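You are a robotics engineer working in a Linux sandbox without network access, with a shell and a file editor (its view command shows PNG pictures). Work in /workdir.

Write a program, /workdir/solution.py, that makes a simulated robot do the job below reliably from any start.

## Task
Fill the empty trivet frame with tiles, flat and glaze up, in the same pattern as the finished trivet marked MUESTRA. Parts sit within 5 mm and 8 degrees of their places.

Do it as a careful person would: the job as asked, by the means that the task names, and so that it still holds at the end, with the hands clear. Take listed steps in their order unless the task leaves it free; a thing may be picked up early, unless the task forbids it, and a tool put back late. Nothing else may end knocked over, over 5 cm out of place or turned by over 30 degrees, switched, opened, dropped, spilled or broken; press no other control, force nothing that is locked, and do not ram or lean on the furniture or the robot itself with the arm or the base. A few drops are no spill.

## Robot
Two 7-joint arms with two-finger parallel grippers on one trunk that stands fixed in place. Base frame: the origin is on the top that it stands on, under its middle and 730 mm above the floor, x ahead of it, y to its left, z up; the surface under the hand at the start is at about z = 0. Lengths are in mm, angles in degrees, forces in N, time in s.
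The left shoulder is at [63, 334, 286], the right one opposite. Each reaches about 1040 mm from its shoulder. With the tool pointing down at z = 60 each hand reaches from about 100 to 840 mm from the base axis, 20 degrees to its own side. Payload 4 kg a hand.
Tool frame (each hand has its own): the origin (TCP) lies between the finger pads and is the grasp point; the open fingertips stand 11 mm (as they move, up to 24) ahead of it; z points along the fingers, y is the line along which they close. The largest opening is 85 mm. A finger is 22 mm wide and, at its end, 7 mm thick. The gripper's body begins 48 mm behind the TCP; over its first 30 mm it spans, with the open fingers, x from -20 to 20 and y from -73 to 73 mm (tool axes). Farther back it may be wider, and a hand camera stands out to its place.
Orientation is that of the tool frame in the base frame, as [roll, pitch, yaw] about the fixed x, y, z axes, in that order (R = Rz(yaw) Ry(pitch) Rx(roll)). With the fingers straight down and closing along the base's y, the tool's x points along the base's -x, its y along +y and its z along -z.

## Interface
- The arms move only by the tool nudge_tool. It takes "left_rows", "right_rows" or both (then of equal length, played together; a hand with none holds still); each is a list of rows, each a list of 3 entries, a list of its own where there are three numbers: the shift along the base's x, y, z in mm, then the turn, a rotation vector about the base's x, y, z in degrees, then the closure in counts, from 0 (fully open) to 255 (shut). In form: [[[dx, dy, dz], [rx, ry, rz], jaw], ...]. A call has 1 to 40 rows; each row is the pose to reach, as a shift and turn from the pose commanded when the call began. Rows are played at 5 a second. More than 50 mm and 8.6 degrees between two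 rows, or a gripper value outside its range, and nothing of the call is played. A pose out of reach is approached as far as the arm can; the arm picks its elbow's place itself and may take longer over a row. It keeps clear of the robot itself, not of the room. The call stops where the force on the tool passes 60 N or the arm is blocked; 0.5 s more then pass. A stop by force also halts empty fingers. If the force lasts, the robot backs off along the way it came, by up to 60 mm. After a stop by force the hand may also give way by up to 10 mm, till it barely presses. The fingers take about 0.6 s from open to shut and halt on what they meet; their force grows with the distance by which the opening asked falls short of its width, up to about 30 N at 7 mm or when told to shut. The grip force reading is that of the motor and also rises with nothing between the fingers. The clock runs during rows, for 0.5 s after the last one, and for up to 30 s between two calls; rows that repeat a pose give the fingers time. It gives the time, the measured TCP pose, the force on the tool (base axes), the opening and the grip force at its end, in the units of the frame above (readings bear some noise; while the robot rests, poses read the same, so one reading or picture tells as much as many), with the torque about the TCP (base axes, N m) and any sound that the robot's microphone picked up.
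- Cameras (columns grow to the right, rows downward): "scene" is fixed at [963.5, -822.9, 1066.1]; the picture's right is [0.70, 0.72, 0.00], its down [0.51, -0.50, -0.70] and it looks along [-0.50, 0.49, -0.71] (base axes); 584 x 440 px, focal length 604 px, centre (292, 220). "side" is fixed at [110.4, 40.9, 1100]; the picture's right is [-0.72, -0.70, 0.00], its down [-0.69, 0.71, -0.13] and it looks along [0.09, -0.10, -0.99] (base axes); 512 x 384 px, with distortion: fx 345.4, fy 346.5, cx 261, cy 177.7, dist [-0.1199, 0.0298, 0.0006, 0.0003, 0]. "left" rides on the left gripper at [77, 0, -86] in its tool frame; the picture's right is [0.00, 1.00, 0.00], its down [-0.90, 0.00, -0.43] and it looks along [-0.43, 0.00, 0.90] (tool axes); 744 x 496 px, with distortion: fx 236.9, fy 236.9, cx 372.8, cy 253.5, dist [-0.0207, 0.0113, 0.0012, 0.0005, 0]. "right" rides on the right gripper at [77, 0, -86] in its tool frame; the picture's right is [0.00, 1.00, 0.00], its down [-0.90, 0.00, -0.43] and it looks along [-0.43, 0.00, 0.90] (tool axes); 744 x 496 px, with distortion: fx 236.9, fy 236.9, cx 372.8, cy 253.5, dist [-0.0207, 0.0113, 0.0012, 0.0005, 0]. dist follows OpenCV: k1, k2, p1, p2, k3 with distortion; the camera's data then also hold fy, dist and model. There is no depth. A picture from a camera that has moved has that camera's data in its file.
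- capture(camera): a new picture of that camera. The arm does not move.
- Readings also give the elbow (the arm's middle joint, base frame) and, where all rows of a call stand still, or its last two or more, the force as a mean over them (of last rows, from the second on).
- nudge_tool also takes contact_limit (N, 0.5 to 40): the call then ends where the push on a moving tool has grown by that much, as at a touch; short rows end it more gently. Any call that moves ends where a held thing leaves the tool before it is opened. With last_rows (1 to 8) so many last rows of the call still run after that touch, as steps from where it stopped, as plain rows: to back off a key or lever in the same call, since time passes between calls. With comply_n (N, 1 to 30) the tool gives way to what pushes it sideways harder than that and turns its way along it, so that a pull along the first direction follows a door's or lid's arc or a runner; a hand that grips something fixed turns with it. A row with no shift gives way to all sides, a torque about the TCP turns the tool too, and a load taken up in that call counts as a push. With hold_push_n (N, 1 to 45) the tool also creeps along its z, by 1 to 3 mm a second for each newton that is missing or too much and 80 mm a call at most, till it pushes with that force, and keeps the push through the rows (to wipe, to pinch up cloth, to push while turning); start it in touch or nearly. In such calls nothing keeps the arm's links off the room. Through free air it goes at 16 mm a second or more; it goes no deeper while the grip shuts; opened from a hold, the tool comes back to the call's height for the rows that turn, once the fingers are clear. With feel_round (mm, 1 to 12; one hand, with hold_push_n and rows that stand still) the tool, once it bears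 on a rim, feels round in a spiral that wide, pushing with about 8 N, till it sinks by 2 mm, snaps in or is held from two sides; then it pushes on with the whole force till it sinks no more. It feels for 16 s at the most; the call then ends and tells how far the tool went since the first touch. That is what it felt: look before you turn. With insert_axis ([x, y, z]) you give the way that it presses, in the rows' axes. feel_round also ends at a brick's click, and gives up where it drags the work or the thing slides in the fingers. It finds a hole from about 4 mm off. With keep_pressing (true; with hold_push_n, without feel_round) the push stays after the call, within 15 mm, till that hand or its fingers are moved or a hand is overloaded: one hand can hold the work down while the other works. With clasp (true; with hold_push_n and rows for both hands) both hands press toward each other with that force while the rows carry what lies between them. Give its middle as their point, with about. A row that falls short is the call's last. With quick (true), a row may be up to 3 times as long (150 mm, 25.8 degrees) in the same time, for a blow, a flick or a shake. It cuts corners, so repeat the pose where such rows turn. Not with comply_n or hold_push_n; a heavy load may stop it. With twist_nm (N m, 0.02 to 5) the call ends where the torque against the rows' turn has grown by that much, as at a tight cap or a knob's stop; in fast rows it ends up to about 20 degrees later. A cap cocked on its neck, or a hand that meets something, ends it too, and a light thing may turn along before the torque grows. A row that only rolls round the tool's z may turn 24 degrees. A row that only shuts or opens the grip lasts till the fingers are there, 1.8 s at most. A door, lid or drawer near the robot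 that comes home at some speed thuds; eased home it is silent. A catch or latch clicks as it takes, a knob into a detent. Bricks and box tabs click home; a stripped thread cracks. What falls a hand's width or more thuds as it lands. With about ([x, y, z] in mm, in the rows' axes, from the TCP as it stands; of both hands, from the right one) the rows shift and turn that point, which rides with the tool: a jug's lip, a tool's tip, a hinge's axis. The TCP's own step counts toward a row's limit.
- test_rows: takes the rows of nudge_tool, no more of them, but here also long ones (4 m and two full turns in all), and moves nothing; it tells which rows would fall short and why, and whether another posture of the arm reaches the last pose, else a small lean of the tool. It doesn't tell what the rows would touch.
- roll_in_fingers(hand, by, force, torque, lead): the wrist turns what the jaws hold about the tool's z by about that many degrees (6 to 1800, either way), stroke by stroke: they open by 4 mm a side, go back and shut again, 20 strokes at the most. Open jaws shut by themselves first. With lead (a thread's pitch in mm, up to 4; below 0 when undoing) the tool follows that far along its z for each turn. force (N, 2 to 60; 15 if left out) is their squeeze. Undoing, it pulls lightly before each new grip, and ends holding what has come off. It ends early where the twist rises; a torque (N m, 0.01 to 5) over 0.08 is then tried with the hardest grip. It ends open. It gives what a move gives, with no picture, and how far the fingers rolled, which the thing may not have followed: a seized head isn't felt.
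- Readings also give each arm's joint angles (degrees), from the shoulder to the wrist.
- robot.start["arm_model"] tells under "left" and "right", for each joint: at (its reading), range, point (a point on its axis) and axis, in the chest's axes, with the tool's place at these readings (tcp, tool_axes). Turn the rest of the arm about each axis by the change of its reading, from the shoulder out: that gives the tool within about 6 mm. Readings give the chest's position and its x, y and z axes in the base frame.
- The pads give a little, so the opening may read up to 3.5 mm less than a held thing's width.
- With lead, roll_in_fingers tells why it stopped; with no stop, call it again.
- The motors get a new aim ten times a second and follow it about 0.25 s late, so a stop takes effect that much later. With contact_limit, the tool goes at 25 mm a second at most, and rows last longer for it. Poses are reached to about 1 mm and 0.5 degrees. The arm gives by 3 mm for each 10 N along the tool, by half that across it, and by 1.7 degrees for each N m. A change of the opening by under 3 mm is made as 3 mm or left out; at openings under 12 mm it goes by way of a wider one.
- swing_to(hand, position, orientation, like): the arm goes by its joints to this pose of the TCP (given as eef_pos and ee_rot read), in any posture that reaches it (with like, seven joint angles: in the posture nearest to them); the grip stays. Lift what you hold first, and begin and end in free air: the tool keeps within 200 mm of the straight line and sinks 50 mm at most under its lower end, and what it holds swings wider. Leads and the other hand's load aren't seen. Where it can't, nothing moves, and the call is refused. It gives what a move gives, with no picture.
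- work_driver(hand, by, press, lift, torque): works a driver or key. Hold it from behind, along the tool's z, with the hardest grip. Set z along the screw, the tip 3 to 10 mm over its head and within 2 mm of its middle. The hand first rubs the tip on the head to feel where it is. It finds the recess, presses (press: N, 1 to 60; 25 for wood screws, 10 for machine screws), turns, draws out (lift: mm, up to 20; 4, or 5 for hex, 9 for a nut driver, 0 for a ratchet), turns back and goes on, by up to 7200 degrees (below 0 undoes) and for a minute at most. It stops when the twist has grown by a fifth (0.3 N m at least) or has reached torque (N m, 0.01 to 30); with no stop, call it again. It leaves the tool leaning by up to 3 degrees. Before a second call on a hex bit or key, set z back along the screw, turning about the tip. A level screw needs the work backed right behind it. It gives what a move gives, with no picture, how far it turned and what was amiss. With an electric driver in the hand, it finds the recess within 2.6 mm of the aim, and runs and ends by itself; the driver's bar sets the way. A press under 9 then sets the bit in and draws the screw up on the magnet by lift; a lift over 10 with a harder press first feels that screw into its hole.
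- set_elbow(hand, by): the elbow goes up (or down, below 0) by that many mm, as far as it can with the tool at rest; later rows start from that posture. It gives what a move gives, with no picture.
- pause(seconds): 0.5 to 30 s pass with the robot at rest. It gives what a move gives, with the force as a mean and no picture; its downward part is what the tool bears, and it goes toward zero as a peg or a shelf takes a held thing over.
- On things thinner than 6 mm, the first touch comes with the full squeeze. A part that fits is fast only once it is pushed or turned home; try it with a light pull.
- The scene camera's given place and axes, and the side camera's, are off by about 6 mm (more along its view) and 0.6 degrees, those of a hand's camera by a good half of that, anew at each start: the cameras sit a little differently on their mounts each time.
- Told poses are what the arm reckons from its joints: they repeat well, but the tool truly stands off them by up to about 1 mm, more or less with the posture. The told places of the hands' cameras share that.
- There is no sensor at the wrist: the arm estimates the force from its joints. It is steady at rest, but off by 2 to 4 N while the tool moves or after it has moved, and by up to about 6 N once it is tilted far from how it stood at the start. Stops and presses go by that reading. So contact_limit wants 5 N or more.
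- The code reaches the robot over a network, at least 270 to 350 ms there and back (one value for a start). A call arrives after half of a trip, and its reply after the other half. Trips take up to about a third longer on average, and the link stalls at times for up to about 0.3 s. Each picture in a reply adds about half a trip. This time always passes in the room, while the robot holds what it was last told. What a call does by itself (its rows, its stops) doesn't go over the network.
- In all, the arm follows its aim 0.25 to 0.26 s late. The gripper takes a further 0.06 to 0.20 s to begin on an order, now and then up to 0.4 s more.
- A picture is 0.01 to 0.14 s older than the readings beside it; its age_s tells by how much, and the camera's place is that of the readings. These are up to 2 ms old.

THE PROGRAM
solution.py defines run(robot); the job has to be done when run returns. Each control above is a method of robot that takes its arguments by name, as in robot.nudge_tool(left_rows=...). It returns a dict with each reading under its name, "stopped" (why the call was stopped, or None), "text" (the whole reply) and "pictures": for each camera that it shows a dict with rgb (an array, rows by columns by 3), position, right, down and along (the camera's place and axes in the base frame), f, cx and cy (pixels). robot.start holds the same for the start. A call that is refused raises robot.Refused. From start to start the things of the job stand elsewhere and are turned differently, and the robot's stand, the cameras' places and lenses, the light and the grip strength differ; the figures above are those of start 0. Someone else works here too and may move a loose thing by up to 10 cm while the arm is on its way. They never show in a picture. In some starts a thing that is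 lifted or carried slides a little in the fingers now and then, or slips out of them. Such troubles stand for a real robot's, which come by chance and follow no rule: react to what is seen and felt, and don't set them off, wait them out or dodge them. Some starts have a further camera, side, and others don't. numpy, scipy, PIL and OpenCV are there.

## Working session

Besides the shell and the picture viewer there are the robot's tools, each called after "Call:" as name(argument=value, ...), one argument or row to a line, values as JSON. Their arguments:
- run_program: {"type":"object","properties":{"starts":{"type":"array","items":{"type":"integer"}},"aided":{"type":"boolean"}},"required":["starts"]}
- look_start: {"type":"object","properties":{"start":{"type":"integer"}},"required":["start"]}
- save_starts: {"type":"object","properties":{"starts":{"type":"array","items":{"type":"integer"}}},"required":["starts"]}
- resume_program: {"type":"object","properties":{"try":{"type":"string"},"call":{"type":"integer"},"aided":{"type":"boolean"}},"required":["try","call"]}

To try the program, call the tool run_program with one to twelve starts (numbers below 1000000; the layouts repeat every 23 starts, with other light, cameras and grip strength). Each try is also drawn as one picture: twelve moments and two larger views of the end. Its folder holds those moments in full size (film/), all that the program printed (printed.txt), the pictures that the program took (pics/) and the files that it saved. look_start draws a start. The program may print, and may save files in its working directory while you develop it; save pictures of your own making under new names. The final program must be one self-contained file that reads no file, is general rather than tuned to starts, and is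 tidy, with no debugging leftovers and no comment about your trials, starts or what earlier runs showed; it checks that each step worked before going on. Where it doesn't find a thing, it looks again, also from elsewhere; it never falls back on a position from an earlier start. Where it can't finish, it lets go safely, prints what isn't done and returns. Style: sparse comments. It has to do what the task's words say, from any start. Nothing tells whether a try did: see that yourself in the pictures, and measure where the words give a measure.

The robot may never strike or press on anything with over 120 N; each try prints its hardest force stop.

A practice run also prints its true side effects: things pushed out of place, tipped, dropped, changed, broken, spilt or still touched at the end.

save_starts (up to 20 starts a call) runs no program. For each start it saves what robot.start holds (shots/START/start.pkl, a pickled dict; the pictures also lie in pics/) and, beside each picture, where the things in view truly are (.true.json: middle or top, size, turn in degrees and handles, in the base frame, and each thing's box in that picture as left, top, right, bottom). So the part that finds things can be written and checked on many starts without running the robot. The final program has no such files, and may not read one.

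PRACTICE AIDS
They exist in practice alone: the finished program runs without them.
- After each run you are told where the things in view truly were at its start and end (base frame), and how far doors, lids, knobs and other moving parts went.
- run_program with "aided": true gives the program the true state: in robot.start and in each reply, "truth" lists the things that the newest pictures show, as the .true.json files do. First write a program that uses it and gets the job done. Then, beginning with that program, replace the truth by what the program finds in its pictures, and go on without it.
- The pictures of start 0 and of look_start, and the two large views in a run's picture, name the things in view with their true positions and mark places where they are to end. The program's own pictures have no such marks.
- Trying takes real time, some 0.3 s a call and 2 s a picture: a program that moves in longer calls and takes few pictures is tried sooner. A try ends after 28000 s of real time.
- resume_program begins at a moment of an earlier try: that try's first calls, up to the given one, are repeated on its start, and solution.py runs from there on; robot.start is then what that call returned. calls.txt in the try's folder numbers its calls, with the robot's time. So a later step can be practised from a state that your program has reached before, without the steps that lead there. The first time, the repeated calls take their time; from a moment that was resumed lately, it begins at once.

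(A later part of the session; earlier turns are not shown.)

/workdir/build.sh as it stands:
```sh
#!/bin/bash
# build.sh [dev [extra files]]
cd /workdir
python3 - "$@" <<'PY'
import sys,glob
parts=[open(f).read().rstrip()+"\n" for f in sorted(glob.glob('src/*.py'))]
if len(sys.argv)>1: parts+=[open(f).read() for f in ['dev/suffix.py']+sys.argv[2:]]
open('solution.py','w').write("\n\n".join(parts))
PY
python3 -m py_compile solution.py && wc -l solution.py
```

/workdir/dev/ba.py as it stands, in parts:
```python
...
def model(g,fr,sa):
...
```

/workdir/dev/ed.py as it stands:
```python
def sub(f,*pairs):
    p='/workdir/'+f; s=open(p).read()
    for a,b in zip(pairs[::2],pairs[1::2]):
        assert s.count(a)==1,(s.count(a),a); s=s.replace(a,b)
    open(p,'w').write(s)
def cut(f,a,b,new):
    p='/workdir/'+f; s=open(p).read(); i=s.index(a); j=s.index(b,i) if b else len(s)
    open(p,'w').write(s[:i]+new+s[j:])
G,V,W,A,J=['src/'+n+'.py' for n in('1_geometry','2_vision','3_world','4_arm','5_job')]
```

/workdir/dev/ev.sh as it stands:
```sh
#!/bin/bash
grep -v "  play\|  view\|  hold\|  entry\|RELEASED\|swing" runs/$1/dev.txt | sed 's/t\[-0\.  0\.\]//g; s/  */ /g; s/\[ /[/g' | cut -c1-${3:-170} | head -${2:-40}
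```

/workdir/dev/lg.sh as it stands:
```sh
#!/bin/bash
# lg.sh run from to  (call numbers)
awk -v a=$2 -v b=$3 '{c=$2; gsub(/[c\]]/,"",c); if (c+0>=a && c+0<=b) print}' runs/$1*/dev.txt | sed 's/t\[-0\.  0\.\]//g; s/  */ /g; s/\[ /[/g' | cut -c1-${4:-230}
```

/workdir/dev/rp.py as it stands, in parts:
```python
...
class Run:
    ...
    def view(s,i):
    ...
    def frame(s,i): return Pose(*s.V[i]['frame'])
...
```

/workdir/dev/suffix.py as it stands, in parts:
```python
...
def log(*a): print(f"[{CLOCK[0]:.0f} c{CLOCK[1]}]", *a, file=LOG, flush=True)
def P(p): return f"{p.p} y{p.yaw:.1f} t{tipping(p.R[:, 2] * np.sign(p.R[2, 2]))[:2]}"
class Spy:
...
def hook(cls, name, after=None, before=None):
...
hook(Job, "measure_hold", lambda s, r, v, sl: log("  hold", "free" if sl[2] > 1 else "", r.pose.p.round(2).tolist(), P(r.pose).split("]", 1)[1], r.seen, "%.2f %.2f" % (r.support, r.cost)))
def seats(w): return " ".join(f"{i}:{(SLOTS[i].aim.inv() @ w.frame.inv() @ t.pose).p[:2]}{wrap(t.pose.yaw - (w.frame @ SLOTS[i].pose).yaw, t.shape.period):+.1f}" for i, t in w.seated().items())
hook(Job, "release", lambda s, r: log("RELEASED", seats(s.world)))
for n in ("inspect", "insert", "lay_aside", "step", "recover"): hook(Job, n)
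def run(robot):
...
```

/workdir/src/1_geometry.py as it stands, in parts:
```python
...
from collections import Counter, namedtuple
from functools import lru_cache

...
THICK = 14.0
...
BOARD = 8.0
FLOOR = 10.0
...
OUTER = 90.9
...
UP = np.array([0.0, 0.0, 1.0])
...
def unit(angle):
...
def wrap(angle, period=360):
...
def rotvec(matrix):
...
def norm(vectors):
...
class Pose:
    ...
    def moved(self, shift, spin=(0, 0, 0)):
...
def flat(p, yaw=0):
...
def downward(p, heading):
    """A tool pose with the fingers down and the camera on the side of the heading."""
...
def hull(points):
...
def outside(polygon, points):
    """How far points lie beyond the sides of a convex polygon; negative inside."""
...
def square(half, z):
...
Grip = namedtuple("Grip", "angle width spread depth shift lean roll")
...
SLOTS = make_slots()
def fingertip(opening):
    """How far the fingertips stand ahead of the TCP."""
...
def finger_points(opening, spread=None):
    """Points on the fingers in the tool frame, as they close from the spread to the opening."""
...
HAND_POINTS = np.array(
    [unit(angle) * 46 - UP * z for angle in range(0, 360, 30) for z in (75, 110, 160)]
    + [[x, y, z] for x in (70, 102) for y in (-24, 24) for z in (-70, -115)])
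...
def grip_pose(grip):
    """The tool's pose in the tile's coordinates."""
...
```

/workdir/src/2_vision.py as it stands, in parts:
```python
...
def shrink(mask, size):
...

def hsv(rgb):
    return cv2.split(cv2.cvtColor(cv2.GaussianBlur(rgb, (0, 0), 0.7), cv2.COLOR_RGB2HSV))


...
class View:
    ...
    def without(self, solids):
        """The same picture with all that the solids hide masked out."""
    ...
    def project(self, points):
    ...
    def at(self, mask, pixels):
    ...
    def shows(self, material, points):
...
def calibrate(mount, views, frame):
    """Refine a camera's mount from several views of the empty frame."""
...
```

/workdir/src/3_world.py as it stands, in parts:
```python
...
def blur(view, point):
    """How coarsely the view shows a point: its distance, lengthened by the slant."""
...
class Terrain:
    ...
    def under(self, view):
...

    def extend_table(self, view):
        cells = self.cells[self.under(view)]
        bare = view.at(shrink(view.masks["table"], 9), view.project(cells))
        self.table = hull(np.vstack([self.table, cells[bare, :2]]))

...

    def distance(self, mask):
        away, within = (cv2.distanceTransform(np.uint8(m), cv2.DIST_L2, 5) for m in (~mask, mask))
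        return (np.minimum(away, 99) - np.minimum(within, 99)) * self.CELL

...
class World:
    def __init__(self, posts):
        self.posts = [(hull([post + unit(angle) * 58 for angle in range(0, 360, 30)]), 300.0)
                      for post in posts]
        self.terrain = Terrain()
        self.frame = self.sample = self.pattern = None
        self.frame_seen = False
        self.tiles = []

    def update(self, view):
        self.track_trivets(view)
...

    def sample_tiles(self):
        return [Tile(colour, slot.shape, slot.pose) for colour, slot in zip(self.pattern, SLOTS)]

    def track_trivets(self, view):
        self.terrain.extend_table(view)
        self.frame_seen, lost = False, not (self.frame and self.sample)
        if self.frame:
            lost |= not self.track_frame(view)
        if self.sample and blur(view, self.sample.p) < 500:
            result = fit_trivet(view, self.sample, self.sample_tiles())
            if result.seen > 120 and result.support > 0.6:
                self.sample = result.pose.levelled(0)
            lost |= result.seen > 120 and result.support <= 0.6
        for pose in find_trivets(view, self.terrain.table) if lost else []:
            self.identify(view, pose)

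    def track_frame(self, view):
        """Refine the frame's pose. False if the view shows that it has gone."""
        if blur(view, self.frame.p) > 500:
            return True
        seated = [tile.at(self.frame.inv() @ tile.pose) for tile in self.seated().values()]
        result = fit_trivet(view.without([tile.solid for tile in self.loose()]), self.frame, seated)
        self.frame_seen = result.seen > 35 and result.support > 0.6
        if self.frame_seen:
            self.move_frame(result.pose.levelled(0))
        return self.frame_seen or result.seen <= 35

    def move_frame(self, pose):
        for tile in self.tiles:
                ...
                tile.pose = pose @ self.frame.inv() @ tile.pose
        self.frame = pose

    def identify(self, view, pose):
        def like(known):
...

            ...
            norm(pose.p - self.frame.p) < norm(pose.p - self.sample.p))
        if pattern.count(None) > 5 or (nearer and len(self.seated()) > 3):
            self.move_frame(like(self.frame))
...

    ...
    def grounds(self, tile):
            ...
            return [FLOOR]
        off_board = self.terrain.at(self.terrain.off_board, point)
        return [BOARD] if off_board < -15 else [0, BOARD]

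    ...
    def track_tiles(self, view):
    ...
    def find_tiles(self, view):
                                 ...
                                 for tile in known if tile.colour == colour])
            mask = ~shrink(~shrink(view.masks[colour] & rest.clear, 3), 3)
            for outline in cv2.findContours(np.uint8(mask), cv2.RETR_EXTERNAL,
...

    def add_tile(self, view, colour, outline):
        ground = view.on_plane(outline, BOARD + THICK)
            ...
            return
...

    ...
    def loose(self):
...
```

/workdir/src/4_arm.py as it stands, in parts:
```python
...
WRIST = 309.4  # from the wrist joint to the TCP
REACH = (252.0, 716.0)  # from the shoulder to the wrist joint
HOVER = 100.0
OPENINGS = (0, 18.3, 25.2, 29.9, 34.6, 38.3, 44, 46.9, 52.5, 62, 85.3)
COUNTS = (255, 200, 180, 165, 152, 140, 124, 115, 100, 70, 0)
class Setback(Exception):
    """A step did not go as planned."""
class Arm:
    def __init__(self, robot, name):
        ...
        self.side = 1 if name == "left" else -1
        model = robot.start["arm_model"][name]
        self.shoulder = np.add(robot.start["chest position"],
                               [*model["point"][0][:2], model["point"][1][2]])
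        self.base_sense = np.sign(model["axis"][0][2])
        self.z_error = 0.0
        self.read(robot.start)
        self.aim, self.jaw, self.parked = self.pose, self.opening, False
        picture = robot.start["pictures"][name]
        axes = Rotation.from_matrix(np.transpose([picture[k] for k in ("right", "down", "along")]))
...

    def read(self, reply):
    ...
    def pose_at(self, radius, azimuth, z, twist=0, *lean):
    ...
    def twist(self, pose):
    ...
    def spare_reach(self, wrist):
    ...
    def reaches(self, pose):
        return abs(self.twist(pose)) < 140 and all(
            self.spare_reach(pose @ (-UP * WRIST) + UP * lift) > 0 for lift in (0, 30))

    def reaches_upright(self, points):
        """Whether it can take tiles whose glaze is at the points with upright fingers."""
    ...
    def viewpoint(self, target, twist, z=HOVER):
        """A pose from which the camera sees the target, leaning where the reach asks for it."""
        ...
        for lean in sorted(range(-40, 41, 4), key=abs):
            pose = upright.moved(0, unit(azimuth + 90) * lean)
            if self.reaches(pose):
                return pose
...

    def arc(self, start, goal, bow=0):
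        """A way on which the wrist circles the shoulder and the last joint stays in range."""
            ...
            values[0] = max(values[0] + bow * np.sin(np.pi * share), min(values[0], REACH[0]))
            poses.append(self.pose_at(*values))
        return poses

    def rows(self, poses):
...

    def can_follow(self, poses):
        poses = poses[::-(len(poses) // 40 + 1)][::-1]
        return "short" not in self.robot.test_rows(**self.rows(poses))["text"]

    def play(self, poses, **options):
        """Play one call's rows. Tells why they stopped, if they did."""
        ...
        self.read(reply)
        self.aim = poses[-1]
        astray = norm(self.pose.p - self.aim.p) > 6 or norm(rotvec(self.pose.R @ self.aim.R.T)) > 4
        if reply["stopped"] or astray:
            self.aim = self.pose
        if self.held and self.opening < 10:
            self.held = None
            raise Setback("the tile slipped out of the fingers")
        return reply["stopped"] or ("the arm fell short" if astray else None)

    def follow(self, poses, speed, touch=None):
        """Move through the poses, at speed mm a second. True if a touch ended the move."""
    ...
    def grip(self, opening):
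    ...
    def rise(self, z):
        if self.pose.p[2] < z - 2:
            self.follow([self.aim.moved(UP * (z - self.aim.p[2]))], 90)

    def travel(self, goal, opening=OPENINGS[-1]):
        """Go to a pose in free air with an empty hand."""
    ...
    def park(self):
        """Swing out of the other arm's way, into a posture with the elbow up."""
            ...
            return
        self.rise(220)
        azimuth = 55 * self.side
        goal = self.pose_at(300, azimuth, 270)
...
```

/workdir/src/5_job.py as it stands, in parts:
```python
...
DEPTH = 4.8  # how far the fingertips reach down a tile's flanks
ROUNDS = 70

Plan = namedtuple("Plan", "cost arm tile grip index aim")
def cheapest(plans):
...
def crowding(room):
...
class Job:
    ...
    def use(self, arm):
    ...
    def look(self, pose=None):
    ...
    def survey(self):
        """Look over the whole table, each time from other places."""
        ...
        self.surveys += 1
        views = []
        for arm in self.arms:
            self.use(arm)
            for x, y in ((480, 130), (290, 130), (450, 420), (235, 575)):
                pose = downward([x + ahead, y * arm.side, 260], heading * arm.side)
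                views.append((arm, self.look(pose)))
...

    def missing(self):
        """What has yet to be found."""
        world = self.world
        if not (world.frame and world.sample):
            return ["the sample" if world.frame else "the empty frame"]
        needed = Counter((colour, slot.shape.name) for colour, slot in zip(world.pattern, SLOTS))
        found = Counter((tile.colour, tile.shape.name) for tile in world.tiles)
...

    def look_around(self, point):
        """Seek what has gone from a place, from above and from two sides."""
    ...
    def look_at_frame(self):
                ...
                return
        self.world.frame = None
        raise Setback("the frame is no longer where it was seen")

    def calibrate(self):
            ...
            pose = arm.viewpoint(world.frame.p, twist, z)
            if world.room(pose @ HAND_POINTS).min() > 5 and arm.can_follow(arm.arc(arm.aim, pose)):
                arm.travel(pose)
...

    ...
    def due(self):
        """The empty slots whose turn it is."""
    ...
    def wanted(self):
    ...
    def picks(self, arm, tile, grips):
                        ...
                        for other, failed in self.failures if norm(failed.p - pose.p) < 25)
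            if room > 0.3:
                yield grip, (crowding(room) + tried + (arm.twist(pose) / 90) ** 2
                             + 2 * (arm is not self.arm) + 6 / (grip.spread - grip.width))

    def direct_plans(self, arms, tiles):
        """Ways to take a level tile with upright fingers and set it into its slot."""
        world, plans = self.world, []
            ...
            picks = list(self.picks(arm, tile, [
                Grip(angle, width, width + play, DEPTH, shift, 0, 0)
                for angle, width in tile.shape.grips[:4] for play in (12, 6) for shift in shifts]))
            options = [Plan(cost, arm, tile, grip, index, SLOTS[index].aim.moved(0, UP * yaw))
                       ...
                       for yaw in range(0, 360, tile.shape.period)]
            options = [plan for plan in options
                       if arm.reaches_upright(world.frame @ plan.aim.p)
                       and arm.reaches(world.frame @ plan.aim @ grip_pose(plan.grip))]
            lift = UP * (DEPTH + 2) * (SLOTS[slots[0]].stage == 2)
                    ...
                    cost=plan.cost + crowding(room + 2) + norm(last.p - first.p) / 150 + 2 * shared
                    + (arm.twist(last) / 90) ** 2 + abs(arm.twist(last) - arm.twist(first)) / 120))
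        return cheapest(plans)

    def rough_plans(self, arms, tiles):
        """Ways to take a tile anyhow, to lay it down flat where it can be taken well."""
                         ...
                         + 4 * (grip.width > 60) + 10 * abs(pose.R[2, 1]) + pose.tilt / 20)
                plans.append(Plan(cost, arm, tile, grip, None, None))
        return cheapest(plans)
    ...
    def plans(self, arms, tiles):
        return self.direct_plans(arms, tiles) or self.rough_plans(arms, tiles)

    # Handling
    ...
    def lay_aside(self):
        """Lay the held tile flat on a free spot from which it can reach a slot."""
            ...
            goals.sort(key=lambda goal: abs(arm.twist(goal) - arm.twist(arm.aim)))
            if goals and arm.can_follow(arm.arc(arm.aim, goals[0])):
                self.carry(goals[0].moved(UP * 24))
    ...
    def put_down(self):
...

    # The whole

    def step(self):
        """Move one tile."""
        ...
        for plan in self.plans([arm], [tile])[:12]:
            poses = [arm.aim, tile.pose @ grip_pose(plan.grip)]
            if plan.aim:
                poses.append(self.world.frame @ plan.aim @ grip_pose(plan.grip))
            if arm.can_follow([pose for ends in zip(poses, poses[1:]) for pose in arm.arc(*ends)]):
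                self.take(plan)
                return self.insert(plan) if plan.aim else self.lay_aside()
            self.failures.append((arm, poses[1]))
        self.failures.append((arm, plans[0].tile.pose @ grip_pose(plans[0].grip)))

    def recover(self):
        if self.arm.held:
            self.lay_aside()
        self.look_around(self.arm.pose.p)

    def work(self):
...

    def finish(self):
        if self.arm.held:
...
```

Call:
run_program(
  starts=[15],
)

```text
start 15: the program ran to its end; ended at 141 s after 150 calls; force stops 0; side effects: none; picture: runs/009_start15/film.png
truly, at the start (base frame, mm): empty trivet frame middle [230.0, -244.0, 9.0], turned -98.0 degrees; green diamond tile middle [217.0, -20.0, 15.0], turned -113.0 degrees; yellow diamond tile middle [279.0, -571.0, 15.0], turned 78.0 degrees; green diamond tile middle [466.0, -637.0, 13.0], turned 144.0 degrees; yellow diamond tile middle [368.0, -95.0, 15.0], turned -95.0 degrees; green diamond tile middle [449.0, 131.0, 15.0], turned -176.0 degrees; yellow diamond tile middle [207.0, -437.0, 15.0], turned -83.0 degrees; green diamond tile middle [428.0, -390.0, 15.0], turned -100.0 degrees; yellow diamond tile middle [293.0, -52.0, 15.0], turned -96.0 degrees; blue square tile middle [239.0, 125.0, 15.0], turned -79.0 degrees; blue square tile middle [379.0, 53.0, 15.0], turned 131.0 degrees; blue square tile middle [206.0, -586.0, 15.0], turned 36.0 degrees; blue square tile middle [383.0, -519.0, 15.0], turned -133.0 degrees; black diamond tile middle [437.0, -50.0, 15.0], turned -96.0 degrees; cut tile board middle [315.0, -505.0, 4.0], turned -90.0 degrees; black diamond tile middle [279.0, -437.0, 15.0], turned -96.0 degrees
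truly, at the end (base frame, mm): empty trivet frame middle [230.0, -244.0, 9.0], turned -98.0 degrees; green diamond tile middle [217.0, -20.0, 15.0], turned -113.0 degrees; yellow diamond tile middle [279.0, -571.0, 15.0], turned 78.0 degrees; green diamond tile middle [466.0, -637.0, 13.0], turned 144.0 degrees; yellow diamond tile middle [368.0, -95.0, 15.0], turned -95.0 degrees; green diamond tile middle [449.0, 131.0, 15.0], turned -176.0 degrees; yellow diamond tile middle [207.0, -437.0, 15.0], turned -83.0 degrees; green diamond tile middle [428.0, -390.0, 15.0], turned -100.0 degrees; yellow diamond tile middle [293.0, -52.0, 15.0], turned -96.0 degrees; blue square tile middle [239.0, 125.0, 15.0], turned -79.0 degrees; blue square tile middle [379.0, 53.0, 15.0], turned 131.0 degrees; blue square tile middle [206.0, -586.0, 15.0], turned 36.0 degrees; blue square tile middle [383.0, -519.0, 15.0], turned -133.0 degrees; star tile board middle [328.0, 17.0, 4.0], turned -89.0 degrees; black diamond tile middle [437.0, -50.0, 15.0], turned -96.0 degrees; orange t-shirt middle [427.0, 308.0, 37.0], its own corners (two of the hem, then the upper outer ends) [[359.0, 306.0, 8.0], [415.0, 310.0, 8.0], [459.0, 213.0, 7.0], [372.0, 385.0, 7.0]], the middle of its top edge [530.0, 297.0, 8.0], 21% lying open
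left hand would fall short: row 29, 30, 31, 32, 33, 34, 35, 36, 37, 38, 39, 40 (row 29: the arm would meet the robot's body; short by 4.0 mm and 0.0 degrees; no clear posture reaches the last pose from here)
left [  60.2 -330.1    0. ] 0 cam 0 108 108 108 108 112 92 92
left [  60.2 -330.1    0. ] 0 cam -90 128 128 128 128 128 120 120
left [  60.2 -330.1    0. ] 0 cam 180 152 152 148 152 152 132 128
left [  60.2 -330.1    0. ] 45 cam 0 108 104 108 112 116 88 88
left [  60.2 -330.1    0. ] 45 cam -90 124 124 124 124 132 116 116
left [  60.2 -330.1    0. ] 45 cam 180 148 148 148 152 156 128 132
left [0. 0. 0.] -30 cam 0 64 ok ok ok ok ok ok
left [0. 0. 0.] -30 cam -90 104 92 80 72 ok 104 76
left [0. 0. 0.] -30 cam 180 100 96 88 80 ok 76 64
left [0. 0. 0.] 10 cam 0 ok ok ok ok ok ok ok
left [0. 0. 0.] 10 cam -90 104 84 80 68 ok 104 72
left [0. 0. 0.] 10 cam 180 100 92 84 76 ok 76 ok
right [0. 0. 0.] -10 cam 0 ok ok ok ok ok ok ok
right [0. 0. 0.] -10 cam 90 104 88 80 68 ok 104 72
right [0. 0. 0.] -10 cam 180 100 92 84 76 ok 76 ok
right [0. 0. 0.] 30 cam 0 64 ok ok ok ok ok ok
right [0. 0. 0.] 30 cam 90 104 92 80 72 ok 104 76
right [0. 0. 0.] 30 cam 180 100 96 88 80 ok 80 64
```

```bash
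cd /workdir && dev/lg.sh 007_start17 190 216 200; dev/lg.sh 007_start17 8 16 200
```

```text
[330 c190] play l 9 [341.8 140.1 100. ] e [-0.3 0. 0.4] [-0. 0. 0.] F 0.3 op 85.2 J3/7 [-15.5, -12.0] 
[330 c191] view 49 frame False n 14 seated 5
[330 c192] TAKE left green [359.9 128.4 22. ] y169.3 [157.5 29.9 41.9 4.8 -5. 0. 0. ] slot 10 cost 22.1
[332 c193] play l 1 [355.8 131.1 85. ] e [-0.1 0.1 -0.5] [0.2 0.2 -0.2] F 0.5 op 41.6 J3/7 [-14.3, -12.9] 
[335 c194] play l 9 [355.8 131.1 40.4] e [-0.1 -0.7 6.4] [0.4 -0.1 -0.3] F 1.7 op 41.6 J3/7 [-11.2, -15.3] stopped in row 9 (left hand): the force on the tool changed by as much as was asked; the comm
[335 c194] SETBACK take the fingers met something on their way down
[337 c195] play l 3 [355.7 130.4 100. ] e [-0.4 0.8 -0.3] [-0.2 0. 0. ] F 0.1 op 41.6 J3/7 [-14.9, -12.0] 
[338 c196] play l 3 [339.1 141.6 210. ] e [-0.3 0.5 -0.1] [-0.3 0.1 0.3] F -0.3 op 85.2 J3/7 [-18.7, -4.6] 
[338 c197] view 50 frame False n 14 seated 5
[340 c198] play l 3 [343.2 139.4 100. ] e [-0.8 0. -0.9] [-0.2 0.2 -0. ] F 0.6 op 85.2 J3/7 [-15.2, -11.4] 
[340 c199] view 51 frame False n 14 seated 5
[340 c200] TAKE left green [359.8 128.1 22. ] y169.0 [157.5 29.9 41.9 4.8 -5. 0. 0. ] slot 10 cost 27.1
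[342 c201] play l 1 [355.7 130.9 85. ] e [-0.4 0.5 -1.1] [-0.3 0.3 0.3] F 0.6 op 41.6 J3/7 [-14.2, -12.0] 
[345 c202] play l 9 [355.7 130.9 40.4] e [0.2 0.2 7.2] [-0. 0.1 0.3] F 2.5 op 41.6 J3/7 [-11.3, -14.2] stopped in row 9 (left hand): the force on the tool changed by as much as was asked; the commande
[345 c202] SETBACK take the fingers met something on their way down
[347 c203] play l 3 [355.9 131.1 100. ] e [-0.9 0.4 -0.4] [-0.2 0. 0. ] F -0.2 op 41.6 J3/7 [-15.0, -11.1] 
[348 c204] play l 3 [339.3 142.3 210. ] e [-1. 0.7 -0.5] [-0.6 -0.4 0.2] F -0.4 op 84.8 J3/7 [-18.7, -4.4] 
[348 c205] view 52 frame False n 14 seated 5
[350 c206] play l 1 [339.3 142.3 220. ] e [-0.9 0.6 -0.5] [-0.5 -0.2 0.2] F -1.1 op 84.8 J3/7 [-18.7, -4.0] 
[354 c207] swing [-43.3, 1.5, 12.5, 112.3, -0.4, 66.5, 0.9] None
[359 c208] play r 23 [343.1 139. 100. ] e [-0.8 0.6 -0.1] [-0.1 0.2 -0.1] F 0.1 op 84.8 J3/7 [-12.9, -100.0] 
[359 c209] view 53 frame False n 14 seated 5
[359 c210] TAKE right green [358.8 128.8 22. ] y169.0 [157.5 29.9 41.9 4.8 5. 0. 0. ] slot 1 cost 27.1
[361 c211] play r 1 [363. 126. 85.] e [-0.8 0.5 -0.6] [-0.2 0. 0.1] F 1.0 op 41.6 J3/7 [-12.4, -98.2] 
[364 c212] play r 9 [363. 126. 40.4] e [-0.2 1. 3.3] [0.3 -0.2 0.1] F 7.6 op 41.6 J3/7 [-11.3, -98.6] 
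[366 c213] play r 2 [363. 126. 40.4] e [0.1 2.2 5.5] [0.3 -0.2 0.1] F 10.2 op 0.0 J3/7 [-11.3, -98.5] 
[368 c214] play r 2 [363. 126. 40.4] e [0.1 2. 5.9] [0.3 -0.2 0.1] F 1.1 op 42.0 J3/7 [-11.3, -98.5] the arm fell short
[368 c214] SETBACK take the fingers did not close on the tile's flanks
[369 c215] play r 3 [363.1 128. 100. ] e [-0.7 -2.1 -5.9] [-0.5 0.2 -0. ] F 0.8 op 42.0 J3/7 [-11.8, -97.5] the arm fell short
[369 c215] SETBACK recover the arm fell short
[370 c216] play r 1 [362.4 125.9 100. ] e [0.1 0.5 0.3] [0. 0. 0.] F 1.4 op 42.0 J3/7 [-11.8, -97.4] 
[26 c8] view 2 frame [278.3 -262.7 0. ] y0.6 n 9 seated 0
[29 c9] play r 8 [327.8 -212.2 73.7] e [0.2 -0.1 0.2] [-0. 0.3 -0. ] F 0.7 op 0.0 J3/7 [-24.1, -24.7] 
[31 c10] play r 8 [327.8 -212.2 36.7] e [0.6 0.5 0.3] [-0.1 0.2 -0.1] F 0.5 op 0.0 J3/7 [-16.5, -29.7] 
[33 c11] play r 6 [327.8 -212.2 31.2] e [0.5 0.5 2.4] [-0. 0.1 -0.1] F 6.4 op 0.0 J3/7 [-15.6, -30.1] 
[35 c13] play r 3 [327.8 -212.2 70. ] e [0.6 0.5 0. ] [-0. 0.1 -0.1] F -0.3 op 0.0 J3/7 [-22.9, -25.3] 
[39 c14] play r 16 [282.8 -243.2 70. ] e [0.6 -0.1 -0.1] [0.1 -0.2 -0.2] F 0.8 op 85.2 J3/7 [11.6, -108.6] 
```

```bash
cd /workdir && cat > /tmp/e.py <<'E'
exec(open('dev/ed.py').read())
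# ---- terrain
cut(W,'    def extend_table','    def distance','''    def map_ground(self, view):
        near = self.under(view)
        cells = self.cells[near]
        bare = view.at(shrink(view.masks["table"], 9), view.project(cells))
        self.table = hull(np.vstack([self.table, cells[bare, :2]]))
        vote = 1.0 * view.shows("wood", cells + UP * BOARD) - view.shows("table", cells)
        self.wood[near] = np.where(vote, vote, self.wood[near])
        table, boards = opened(self.wood < 0, 3), np.zeros(self.wood.shape, np.uint8)
        for outline in outlines(opened(closed(self.wood > 0, 3), 3)):
            if outside(self.table, self.cells[outline[:, 1], outline[:, 0]]).max() < 30:
                cv2.fillConvexPoly(boards, cv2.convexHull(outline), 1)
        self.off_board = self.distance((boards > 0) & ~table)

    def map_air(self, view, solids):
        """Note the places over which the view shows only the ground and the known solids."""
        near = self.under(view)
        low = view.masks["table"] | view.masks["wood"] | (view.clear & ~view.without(solids).clear)
        low = closed(low, 7) & view.clear
        self.open_air[near] |= np.all([view.at(low, view.project(self.cells[near] + UP * z))
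                                       for z in range(0, 71, 10)], 0)
        self.off_tall = self.distance(closed(opened(~self.open_air, 3), 7)) - self.CELL

''')
sub(V,'''def hsv(rgb)''','''def opened(mask, size):
    return ~shrink(~shrink(mask, size), size)


def closed(mask, size):
    return ~opened(~mask, size)


def outlines(mask):
    found = cv2.findContours(np.uint8(mask), cv2.RETR_EXTERNAL, cv2.CHAIN_APPROX_NONE)[0]
    return [outline[:, 0] for outline in found if len(outline) > 25]


def hsv(rgb)''')
cut(W,'''        self.frame_seen = False
        self.tiles = []''','    def sample_tiles','''        self.frame_seen, self.frame_lost = False, True
        self.tiles = []

    def update(self, view):
        high = view.cam.p[2] > 170
        if high:
            self.terrain.map_ground(view.without(self.solids()))
        self.track_trivets(view)
        self.track_tiles(view)
        self.find_tiles(view)
        if high:
            self.terrain.map_air(view, self.solids())

    def solids(self):
        return [tile.solid for tile in self.tiles] + [
            pose @ np.vstack([square(OUTER, 0), square(OUTER, FLOOR + THICK)])
            for pose in (self.frame, self.sample) if pose]

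''')
sub(W,'''        self.terrain.extend_table(view)
        self.frame_seen, lost = False, not (self.frame and self.sample)
        if self.frame:
            lost |= not self.track_frame(view)
''','''        self.track_frame(view)
        lost = self.frame_lost or not self.sample
''','''        """Refine the frame's pose. False if the view shows that it has gone."""
        if blur(view, self.frame.p) > 500:
            return True
''','''        self.frame_seen = False
        if not self.frame or blur(view, self.frame.p) > 500:
            return
''','''        return self.frame_seen or result.seen <= 35
''','''        elif result.seen > 35:
            self.frame_lost = True
''','''        self.frame = pose

''','''        self.frame, self.frame_lost = pose, False

''','''pattern.count(None) > 5 or (nearer and len(self.seated()) > 3):''','''nearer or pattern.count(None) > 5:''',
'''        return [BOARD] if off_board < -15 else [0, BOARD]''','''        return [0] * (off_board > -8) + [BOARD] * (off_board < 20)''',
'''self.terrain.at(self.terrain.off_board, point)
''','''float(self.terrain.at(self.terrain.off_board, point))
''')
cut(W,'''            mask = ~shrink(~shrink(view.masks[colour]''','    def add_tile','''            for outline in outlines(closed(view.masks[colour] & rest.clear, 3)):
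                self.add_tile(view, colour, outline.astype(float))

''')
# ---- arm
sub(A,'''HOVER = 100.0
''','''KEEP_OUT = 133.0  # from an arm's column to the middle of a hand
HOVER = 100.0
''','''        model = robot.start["arm_model"][name]
        self.shoulder = np.add(robot.start["chest position"],
                               [*model["point"][0][:2], model["point"][1][2]])
        self.base_sense = np.sign(model["axis"][0][2])
''','''        models, chest = robot.start["arm_model"], robot.start["chest position"]
        self.columns = {hand: np.add(chest, models[hand]["point"][0]) * [1, 1, 0]
                        for hand in ("left", "right")}
        self.shoulder = self.columns[name] + UP * (chest[2] + models[name]["point"][1][2])
        self.base_sense = np.sign(models[name]["axis"][0][2])
''','''        self.aim, self.jaw, self.parked = self.pose, self.opening, False
''','''        self.aim, self.jaw = self.pose, self.opening
        self.parked = self.fell_short = False
''','''        return abs(self.twist(pose)) < 140 and all(
            self.spare_reach(pose @ (-UP * WRIST) + UP * lift) > 0 for lift in (0, 30))
''','''        return abs(self.twist(pose)) < 140 and self.off_columns(pose, 0) is pose and all(
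            self.spare_reach(pose @ (-UP * WRIST) + UP * lift) > 0 for lift in (0, 30))

    def off_columns(self, pose, margin=6):
        """The pose, shifted if need be to keep the hand clear of the arms' columns."""
        for column in self.columns.values():
            away = (pose @ [22, 0, -100] - column) * [1, 1, 0]
            lack = KEEP_OUT + margin + 0.08 * max(0, pose.p[2] - 80) - norm(away)
            if lack > 0:
                pose = pose.moved(away / norm(away) * lack)
        return pose
''','''            pose = upright.moved(0, unit(azimuth + 90) * lean)
''','''            pose = self.off_columns(upright.moved(0, unit(azimuth + 90) * lean))
''','''            poses.append(self.pose_at(*values))''','''            poses.append(self.off_columns(self.pose_at(*values)))''',
'''    def can_follow(self, poses):
        poses = poses[::-(len(poses) // 40 + 1)][::-1]
        return "short" not in self.robot.test_rows(**self.rows(poses))["text"]
''','''    def can_visit(self, *goals):
        poses = []
        for start, goal in zip((self.aim, *goals), goals):
            way = self.arc(start, goal)
            poses += way[::len(way) // 18 + 1] + [goal]
        return "short" not in self.robot.test_rows(**self.rows(poses))["text"]
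''','''        self.aim = poses[-1]
        astray = norm(self.pose.p - self.aim.p) > 6 or norm(rotvec(self.pose.R @ self.aim.R.T)) > 4
        if reply["stopped"] or astray:
            self.aim = self.pose
''','''        self.fell_short = "out of reach" in reply["text"]
        stopped = reply["stopped"] or ("the arm fell short" if self.fell_short else None)
        self.aim = self.pose if stopped or "hold_push_n" in options else poses[-1]
''','''        return reply["stopped"] or ("the arm fell short" if astray else None)
''','''        return stopped
''','''            self.follow([self.aim.moved(UP * (z - self.aim.p[2]))], 90)
''','''            goal = self.aim.moved(UP * (z - self.aim.p[2]))
            self.follow([self.off_columns(goal) if self.fell_short or z > HOVER else goal], 90)
''','''        self.rise(220)
''','''        self.rise(HOVER)
        self.rise(220)
''')
# ---- job
sub(J,'''ROUNDS = 70
''','''RELAY = 9.0  # the cost of laying a tile down on its way
PATIENCE = 16  # rounds without a newly seated tile
''','''        if not (world.frame and world.sample):
            return ["the sample" if world.frame else "the empty frame"]
''','''        if world.frame_lost or not world.sample:
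            return ["the empty frame" if world.frame_lost else "the sample"]
''','''        self.world.frame = None
''','''        self.world.frame_lost = True
''','arm.can_follow(arm.arc(arm.aim, pose))','arm.can_visit(pose)','arm.can_follow(arm.arc(arm.aim, goals[0]))','arm.can_visit(goals[0])',
'''            if room > 0.3:
''','''            if room > 0.3 and tried < 15:
''','''                Grip(angle, width, width + play, DEPTH, shift, 0, 0)
                for angle, width in tile.shape.grips[:4] for play in (12, 6) for shift in shifts]))''','''                Grip(angle, width, width + play, DEPTH - abs(lean) / 10, shift, lean, 0)
                for angle, width in tile.shape.grips[:4] for play in (12, 6)
                for shift in shifts for lean in leans]))''',
'''    def direct_plans(self, arms, tiles):
        """Ways to take a level tile with upright fingers and set it into its slot."""''','''    def direct_plans(self, arms, tiles, leans):
        """Ways to take a level tile and set it straight into its slot."""''',
'''            options = [plan for plan in options
                       if arm.reaches_upright(world.frame @ plan.aim.p)
                       and arm.reaches(world.frame @ plan.aim @ grip_pose(plan.grip))]''','''            options = [plan for plan in options
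                       if arm.reaches(world.frame @ plan.aim @ grip_pose(plan.grip))]''',
'''                    + (arm.twist(last) / 90) ** 2 + abs(arm.twist(last) - arm.twist(first)) / 120))''','''                    + (arm.twist(last) / 90) ** 2 + abs(arm.twist(last) - arm.twist(first)) / 120
                    + 0.6 * abs(plan.grip.lean)))''',
'''                plans.append(Plan(cost, arm, tile, grip, None, None))''','''                plans.append(Plan(cost + RELAY, arm, tile, grip, None, None))''',
'''        return self.direct_plans(arms, tiles) or self.rough_plans(arms, tiles)
''','''        plans = self.direct_plans(arms, tiles, [0])
        if not plans or plans[0].cost > RELAY:
            plans += self.direct_plans(arms, tiles, [-10, 10]) + self.rough_plans(arms, tiles)
        return cheapest(plans)
''','''            poses = [arm.aim, tile.pose @ grip_pose(plan.grip)]
''','''            poses = [tile.pose @ grip_pose(plan.grip)]
''','''arm.can_follow([pose for ends in zip(poses, poses[1:]) for pose in arm.arc(*ends)])''','arm.can_visit(*poses)','(arm, poses[1])','(arm, poses[0])',
'''    # The whole
''','''    def slide(self, tile, goal):
        """Press on a tile with shut fingertips and draw it along to a pose."""
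        shift = (goal.p - tile.pose.p) * [1, 1, 0]
        spin = UP * wrap(goal.yaw - tile.pose.yaw, tile.shape.period)
        options = []
        for arm, heading in itertools.product(self.arms, range(0, 360, 30)):
            first = downward(tile.pose.p + UP * (fingertip(0) + tile.pose.tilt / 5), heading)
            ends = [first, first.moved(shift, spin)]
            hand = np.vstack([finger_points(0), HAND_POINTS])
            room = min(self.world.room(pose @ hand + UP * 4, tile).min() for pose in ends)
            if room > 1 and all(map(arm.reaches, ends)):
                options.append((crowding(room) + 2 * (arm is not self.arm)
                                + (arm.twist(first) / 90) ** 2, arm, first))
        if not options:
            raise Setback("the fingers have no room over a tile")
        _, arm, first = min(options, key=lambda option: option[0])
        self.use(arm)
        arm.travel(first.moved(UP * 45), opening=0)
        arm.follow([first.moved(UP * 1)], 25, touch=9)
        arm.play([arm.aim.moved(shift * share, spin * share)
                  for share in np.linspace(-0.6, 1.1, 24).clip(0, 1)], hold_push_n=7)
        tile.pose = tile.pose.moved(shift, spin)
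        self.look(arm.viewpoint(tile.pose.p, np.clip(arm.twist(arm.aim), -100, 100)))

    # The whole
''')
cut(J,'    def recover(self)','    def finish','''    def advance(self):
        """Do the next thing that is needed. True once a last look shows the job done."""
        world = self.world
        fresh = [arm for arm in self.arms if not arm.calibrated]
        if self.arm.held:
            self.lay_aside()
        elif self.missing() and (world.frame_lost or not world.sample or not self.wanted()):
            self.survey()
        elif fresh:
            self.use(fresh[0])
            self.calibrate()
        elif self.due():
            self.step()
        else:
            self.look_at_frame()
            return not self.due()
        return False

    def work(self):
        idle = most = 0
        while idle < PATIENCE:
            try:
                if self.advance():
                    return
            except (Setback, self.robot.Refused) as setback:
                print(f"Trying again: {setback}")
                if not self.arm.held:
                    with suppress(Setback, self.robot.Refused):
                        self.look_around(self.arm.pose.p)
            seated = len(self.world.seated())
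            idle, most = 0 if seated > most else idle + 1, max(most, seated)

''')
sub(J,'''        if self.arm.held:
            self.put_down()
        self.arm.park()
''','''        with suppress(Setback, self.robot.Refused):
            if self.arm.held:
                self.put_down()
        with suppress(Setback, self.robot.Refused):
            self.arm.park()
''','''        views = []
        for arm in self.arms:
            self.use(arm)
''','''        views = []
        for arm in self.arms:
            arm.park()
            self.use(arm)
''')
sub(G,'from functools','from contextlib import suppress\nfrom functools')
sub('dev/suffix.py','"step", "recover")','"step", "advance", "look_around")','def seats(w)','''hook(Job, "slide", lambda s, r, t, g: log("SLID", P(t.pose), t in s.world.tiles, seats(s.world)), lambda s, t, g: log("SLIDE", t.colour, P(t.pose), "to", P(g)))
def seats(w)''')
E
python3 /tmp/e.py; dev/ev.sh 007_start0 40 110; cat > /tmp/x.py <<'E'
def run(robot):
    global JOB
    JOB = job = Job(Spy(robot)); w = job.world
    try:
        while len(w.seated()) < 1: job.advance()
        i, t = list(w.seated().items())[0]
        job.slide(t, w.frame @ SLOTS[i].pose @ flat([-6, 0, 0], 5))
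        t = min(w.tiles, key=lambda k: norm(k.pose.p - t.pose.p))
        job.slide(t, w.frame @ SLOTS[i].aim)
        t = min([k for k in w.tiles if k.colour == "yellow"], key=lambda k: norm(k.pose.p - [360, -50, 0]))
        job.look(job.arm.viewpoint(t.pose.p, 0))
        job.slide(t, t.pose.moved([0, 20, 0], UP * 25))
        t = min([k for k in w.tiles if k.colour == "blue"], key=lambda k: -k.pose.tilt)
        job.look(job.arm.viewpoint(t.pose.p, 0))
        job.slide(t, t.pose.moved([25, -10, 0], UP * 10))
        job.due = lambda: [1, 4, 7, 10]
        job.wanted = lambda: [min(w.loose(), key=lambda k: norm(k.pose.p - [360, 128, 0]))]
        job.step()
    except Exception: print(traceback.format_exc()[-700:])
    pickle.dump(VIEWS, open("views.pkl", "wb"))
E
./build.sh dev /tmp/x.py
```

```text
[60 c28] CALIB right z 0.10 [76.2 -3.6 -85.8] [-25.7, 0.41, 90.05]
[88 c41] SURVEY [] bgybgybgybgy [514.1 -112.4 0. ] y-2.8 
[128 c63] CALIB left z -0.60 [79. -0.2 -82.5] [-25.45, 0.25, 89.98]
[132 c66] TAKE left blue [361.5 236.3 22. ] y-64.3 [45. 42.8 54.8 4.8 0. 0. 0. ] slot 6 cost 3.4
[180 c90] TAKE right blue [225.7 163. 22. ] y-10.3 [135. 42.8 54.8 4.8 0. 0. 0. ] slot 3 cost 4.5
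[212 c110] TAKE right blue [350.5 -408.2 22. ] y39.9 [-45. 42.8 54.8 4.8 0. 0. 0. ] slot 9 cost 4.8
[245 c131] TAKE right blue [180.8 -420.6 22. ] y77.6 [-45. 42.8 48.8 4. 0. 36. 0. ] slot None cost 6.1
[271 c148] TAKE right blue [315.3 -420.5 22. ] y78.5 [225. 42.8 54.8 4.8 0. 0. 0. ] slot 0 cost 5.6
[306 c169] TAKE right green [424.6 -306.7 22. ] y-21.2 [22.5 29.9 41.9 4.8 -5. 0. 0. ] slot 1 cost 4.4
[340 c190] TAKE right green [202.8 79.3 22. ] y-85.0 [202.5 29.9 41.9 4.8 5. 0. 0. ] slot 7 cost 4.5
[369 c209] TAKE right green [338.3 169.4 22. ] y-170.6 [202.5 29.9 41.9 4.8 -5. 0. 0. ] slot 4 cost 5.9
[404 c230] TAKE right green [421.7 -498.2 18.4] y-163.0 t[20.1 -0.4] [-90. 78.2 85.3 8. 0. 24. 0. ] slot None 
[431 c248] TAKE right green [405.9 -449.8 22. ] y-160.9 [202.5 29.9 41.9 4.8 5. 0. 0. ] slot 10 cost 6.6
[465 c270] TAKE right yellow [274.5 84.1 22. ] y-91.8 [157.5 29.9 41.9 4.8 0. 0. 0. ] slot 2 cost 3.6
[496 c292] TAKE right yellow [337.3 -256.7 22. ] y-104.0 [157.5 29.9 41.9 4.8 0. 0. 0. ] slot 8 cost 4.1
[527 c313] TAKE right yellow [346.3 89.6 22. ] y-89.7 [157.5 29.9 41.9 4.8 0. 0. 0. ] slot 5 cost 5.2
[572 c338] TAKE left yellow [206.5 -286. 22. ] y-82.8 [-22.5 29.9 41.9 4.8 0. 0. 0. ] slot 11 cost 4.3
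1566 solution.py
```

Call:
run_program(
  starts=[17],
)

```text
start 17: the program ran to its end; ended at 240 s after 133 calls; force stops 0; side effects: none; picture: runs/010_start17/film.png
truly, at the start (base frame, mm): empty trivet frame middle [277.0, -261.0, 9.0], turned -90.0 degrees; green diamond tile middle [312.0, 41.0, 15.0], turned -98.0 degrees; yellow diamond tile middle [409.0, -549.0, 15.0], turned -135.0 degrees; green diamond tile middle [459.0, -430.0, 14.0], turned 132.0 degrees; yellow diamond tile middle [351.0, -53.0, 15.0], turned -95.0 degrees; green diamond tile middle [360.0, 128.0, 15.0], turned -11.0 degrees; yellow diamond tile middle [230.0, -587.0, 15.0], turned -63.0 degrees; green diamond tile middle [387.0, -638.0, 14.0], turned -10.0 degrees; yellow diamond tile middle [237.0, -100.0, 15.0], turned 83.0 degrees; blue square tile middle [217.0, 136.0, 15.0], turned 95.0 degrees; blue square tile middle [463.0, 101.0, 13.0], turned -76.0 degrees; blue square tile middle [113.0, -583.0, 7.0], turned -113.0 degrees; blue square tile middle [322.0, -568.0, 15.0], turned -165.0 degrees; black diamond tile middle [423.0, -53.0, 15.0], turned -97.0 degrees; cut tile board middle [313.0, -502.0, 4.0], turned -92.0 degrees; star tile board middle [315.0, 15.0, 4.0], turned -90.0 degrees
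truly, at the end (base frame, mm): empty trivet frame middle [277.0, -261.0, 9.0], turned -90.0 degrees; green diamond tile middle [312.0, 41.0, 15.0], turned -98.0 degrees; yellow diamond tile middle [409.0, -549.0, 15.0], turned -135.0 degrees; green diamond tile middle [459.0, -430.0, 14.0], turned 132.0 degrees; yellow diamond tile middle [352.0, -34.0, 15.0], turned -85.0 degrees; green diamond tile middle [391.0, 60.0, 15.0], turned -20.0 degrees; yellow diamond tile middle [230.0, -587.0, 15.0], turned -63.0 degrees; green diamond tile middle [387.0, -638.0, 14.0], turned -10.0 degrees; yellow diamond tile middle [237.0, -100.0, 15.0], turned 83.0 degrees; blue square tile middle [225.0, -210.0, 17.0], turned 92.0 degrees; blue square tile middle [485.0, 92.0, 7.0], turned -75.0 degrees; blue square tile middle [113.0, -583.0, 7.0], turned -113.0 degrees; blue square tile middle [322.0, -568.0, 15.0], turned -165.0 degrees; star tile board middle [315.0, 15.0, 4.0], turned -90.0 degrees; black diamond tile middle [423.0, -53.0, 15.0], turned -97.0 degrees; small wash basket middle [430.0, 298.0, 33.0], turned -90.0 degrees
```

```bash
cd /workdir && grep -n "SLID\|TAKE\|RELEASED\|SETB" runs/010_start17/dev.txt | sed 's/t\[-0\.  0\.\]//g; s/  */ /g'| cut -c1-170; dev/lg.sh 010 85 97 170; dev/lg.sh 010 114 135 170
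```

```text
57:[126 c66] TAKE left blue [216.6 136.5 22. ] y-39.2 [-45. 42.8 54.8 4.8 0. 0. 0. ] slot 3 cost 3.1
80:[154 c84] RELEASED 3:[-0.6 -0.3]+0.4
81:[154 c84] SLIDE blue [ 223.8 -207.5 24. ] y-44.2 to [ 228.4 -212.5 24. ] y140.4 
88:[168 c90] SLID [ 226.6 -212.6 24. ] y-42.1 True 
89:[168 c90] SLIDE blue [ 226.6 -212.6 24. ] y-42.1 to [ 223.1 -207.5 24. ] y135.5 
96:[181 c96] SLID [ 224.9 -209.8 24. ] y-42.4 True 3:[-2.9 0.5]+2.1
100:[184 c99] SLIDE yellow [351.3 -52. 22. ] y-94.5 to [351.3 -32. 22. ] y-69.5 
107:[198 c105] SLID [352.1 -33.5 22. ] y-85.1 True 3:[-2.9 0.5]+2.1
111:[201 c108] SLIDE blue [464.5 101.6 20.2] y-31.4 t[-1.1 15.5] to [489.5 91.6 20.2] y-21.4 t[-3.7 15.1]
118:[215 c114] SLID [484.9 92.5 14. ] y-30.1 True 3:[-2.9 0.5]+2.1
122:[220 c118] TAKE left green [360.1 128.5 22. ] y169.0 [90. 78.2 85.3 8. 0. 0. 0. ] slot None cost 14.4
139:[240 c133] RELEASED 3:[-2.9 0.5]+2.1
[157 c85] play l 4 [223.8 -207.5 92.7] e [0.3 -0.5 -0.1] [-0.1 -0. -0.2] F 0.8 op 0.0 J3/7 [-1.8, -13.9] 
[159 c86] play l 9 [223.8 -207.5 48.7] e [0.1 -0. 0.3] [0. -0. -0.2] F 0.0 op 0.0 J3/7 [-1.8, -14.1] 
[165 c87] play l 24 [228.4 -212.5 48.7] e [-1. -0.8 -0.9] [-0.1 0.1 -0.3] F 8.3 op 0.0 J3/7 [-0.8, -17.5] 
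[166 c88] play l 3 [227.4 -213.3 100. ] e [1.1 0.3 -3.8] [-0.1 -0.1 0.2] F -0.8 op 0.0 J3/7 [-1.0, -17.6] 
[168 c89] play l 1 [217.1 -196. 100. ] e [0.7 0.1 -3.1] [-0.1 0. 0.1] F -0.2 op 85.2 J3/7 [-1.1, -18.3] 
[168 c90] view 25 frame [277.7 -261.2 0. ] y0.5 n 14 seated 0
[168 c90] SLID [226.6 -212.6 24. ] y-42.1 True 
[168 c90] SLIDE blue [226.6 -212.6 24. ] y-42.1 to [223.1 -207.5 24. ] y135.5 
[170 c91] play l 1 [226.6 -212.6 92.7] e [1.6 1.3 -3.7] [-0. 0. 0.5] F 0.5 op 0.0 J3/7 [-2.1, -14.4] 
[173 c92] play l 9 [226.6 -212.6 48.7] e [0.6 1.2 -0.8] [-0. 0. 0.5] F 6.3 op 0.0 J3/7 [-2.1, -14.7] 
[178 c93] play l 24 [223.1 -207.5 48.7] e [2.5 -2.7 -0.7] [-0.4 -0.3 0.5] F 7.3 op 0.0 J3/7 [-2.6, -13.0] 
[180 c94] play l 3 [225.6 -210.2 100. ] e [-1.8 3. -3.5] [0.4 0.2 0. ] F -0.3 op 0.0 J3/7 [-3.0, -13.0] 
[181 c95] play l 1 [213.7 -189.9 100. ] e [-1.8 3.3 -3.6] [0.4 -0. -0.1] F 0.0 op 85.2 J3/7 [-3.2, -13.6] 
[181 c96] view 26 frame [277.7 -261. 0. ] y0.5 n 14 seated 1
[181 c96] SLID [224.9 -209.8 24. ] y-42.4 True 3:[-2.9 0.5]+2.1
[183 c97] play l 1 [213.7 -189.9 100. ] e [-1.7 3.3 -3.6] [0.4 -0. -0.1] F 0.0 op 85.2 J3/7 [-3.2, -13.6] 
[215 c114] view 30 frame False n 14 seated 1 ~blue[484.9 92.5 14. ] y-30.1 
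[215 c114] SLID [484.9 92.5 14. ] y-30.1 True 3:[-2.9 0.5]+2.1
[217 c115] play l 1 [470.8 98.5 100. ] e [0.6 0.1 -3.5] [-0.1 -0.3 0.1] F 0.4 op 85.2 J3/7 [5.8, -4.9] 
[220 c116] play l 11 [363.1 148.6 100. ] e [0.7 0.8 -3.1] [-0.2 -0.4 -0.1] F 0.1 op 85.2 J3/7 [-17.9, 56.3] 
[220 c117] view 31 frame False n 14 seated 1
[220 c118] TAKE left green [360.1 128.5 22. ] y169.0 [90. 78.2 85.3 8. 0. 0. 0. ] slot None cost 14.4
[222 c119] play l 1 [360.1 128.5 85. ] e [-0.1 0.2 -3.1] [-0. -0. 0.2] F 0.1 op 85.2 J3/7 [-16.8, 52.2] 
[225 c120] play l 12 [360.1 128.5 27.5] e [0.7 0.4 -3.3] [-0.1 0. 0.2] F -0.5 op 85.2 J3/7 [-12.1, 48.7] 
[227 c121] play l 2 [360.1 128.5 27.5] e [0.8 0.3 -2.8] [-0.1 0. 0.2] F -0.5 op 78.0 J3/7 [-12.2, 48.8] 
[228 c122] play l 2 [360.1 128.5 48.7] e [0.3 0.4 -2.6] [-0.1 -0.1 0.2] F -0.5 op 78.0 J3/7 [-14.2, 49.7] 
[228 c123] hold [0.79, 0.19, 2.7] y90.3 t[0. -0.1] 40 1.00 0.03
[228 c123] view 32 frame False n 13 seated 1
[230 c125] play l 1 [360.1 128.5 48.7] e [0.2 0.2 -2.9] [-0.1 0. 0.2] F -0.8 op 78.0 J3/7 [-14.2, 49.7] 
[232 c126] play l 5 [390.4 60.7 48.7] e [0.6 0. -3.6] [-0.1 0. 0.2] F 0.0 op 78.0 J3/7 [-15.9, 54.5] 
[232 c127] hold [0.72, 0.05, 2.7] y90.4 t[0. -0.1] 40 1.00 0.02
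[232 c127] view 33 frame False n 13 seated 1
[234 c128] play l 7 [390.4 60.7 28.8] e [0.7 0.4 -3.8] [-0.1 0.1 0.2] F -0.3 op 78.0 J3/7 [-14.7, 53.6] 
[236 c129] play l 2 [390.4 60.7 28.8] e [0.6 0.5 -3.7] [-0.1 0.1 0.2] F 0.0 op 82.8 J3/7 [-14.7, 53.6] 
[237 c130] play l 3 [390.4 60.7 80. ] e [0.4 -0.1 -3.3] [-0.1 0. 0.2] F -0.3 op 82.8 J3/7 [-17.9, 55.6] 
[239 c131] play l 2 [390.4 60.7 100. ] e [0.6 0.4 -3. ] [-0.1 0. 0.2] F -0.4 op 82.8 J3/7 [-19.0, 56.5] 
[240 c132] play l 1 [397.6 79.3 100. ] e [0.7 0.1 -3.6] [-0.2 0.2 0.3] F 1.0 op 82.8 J3/7 [-19.3, 58.9] 
[240 c133] view 34 frame False n 14 seated 1
[240 c133] RELEASED 3:[-2.9 0.5]+2.1
```

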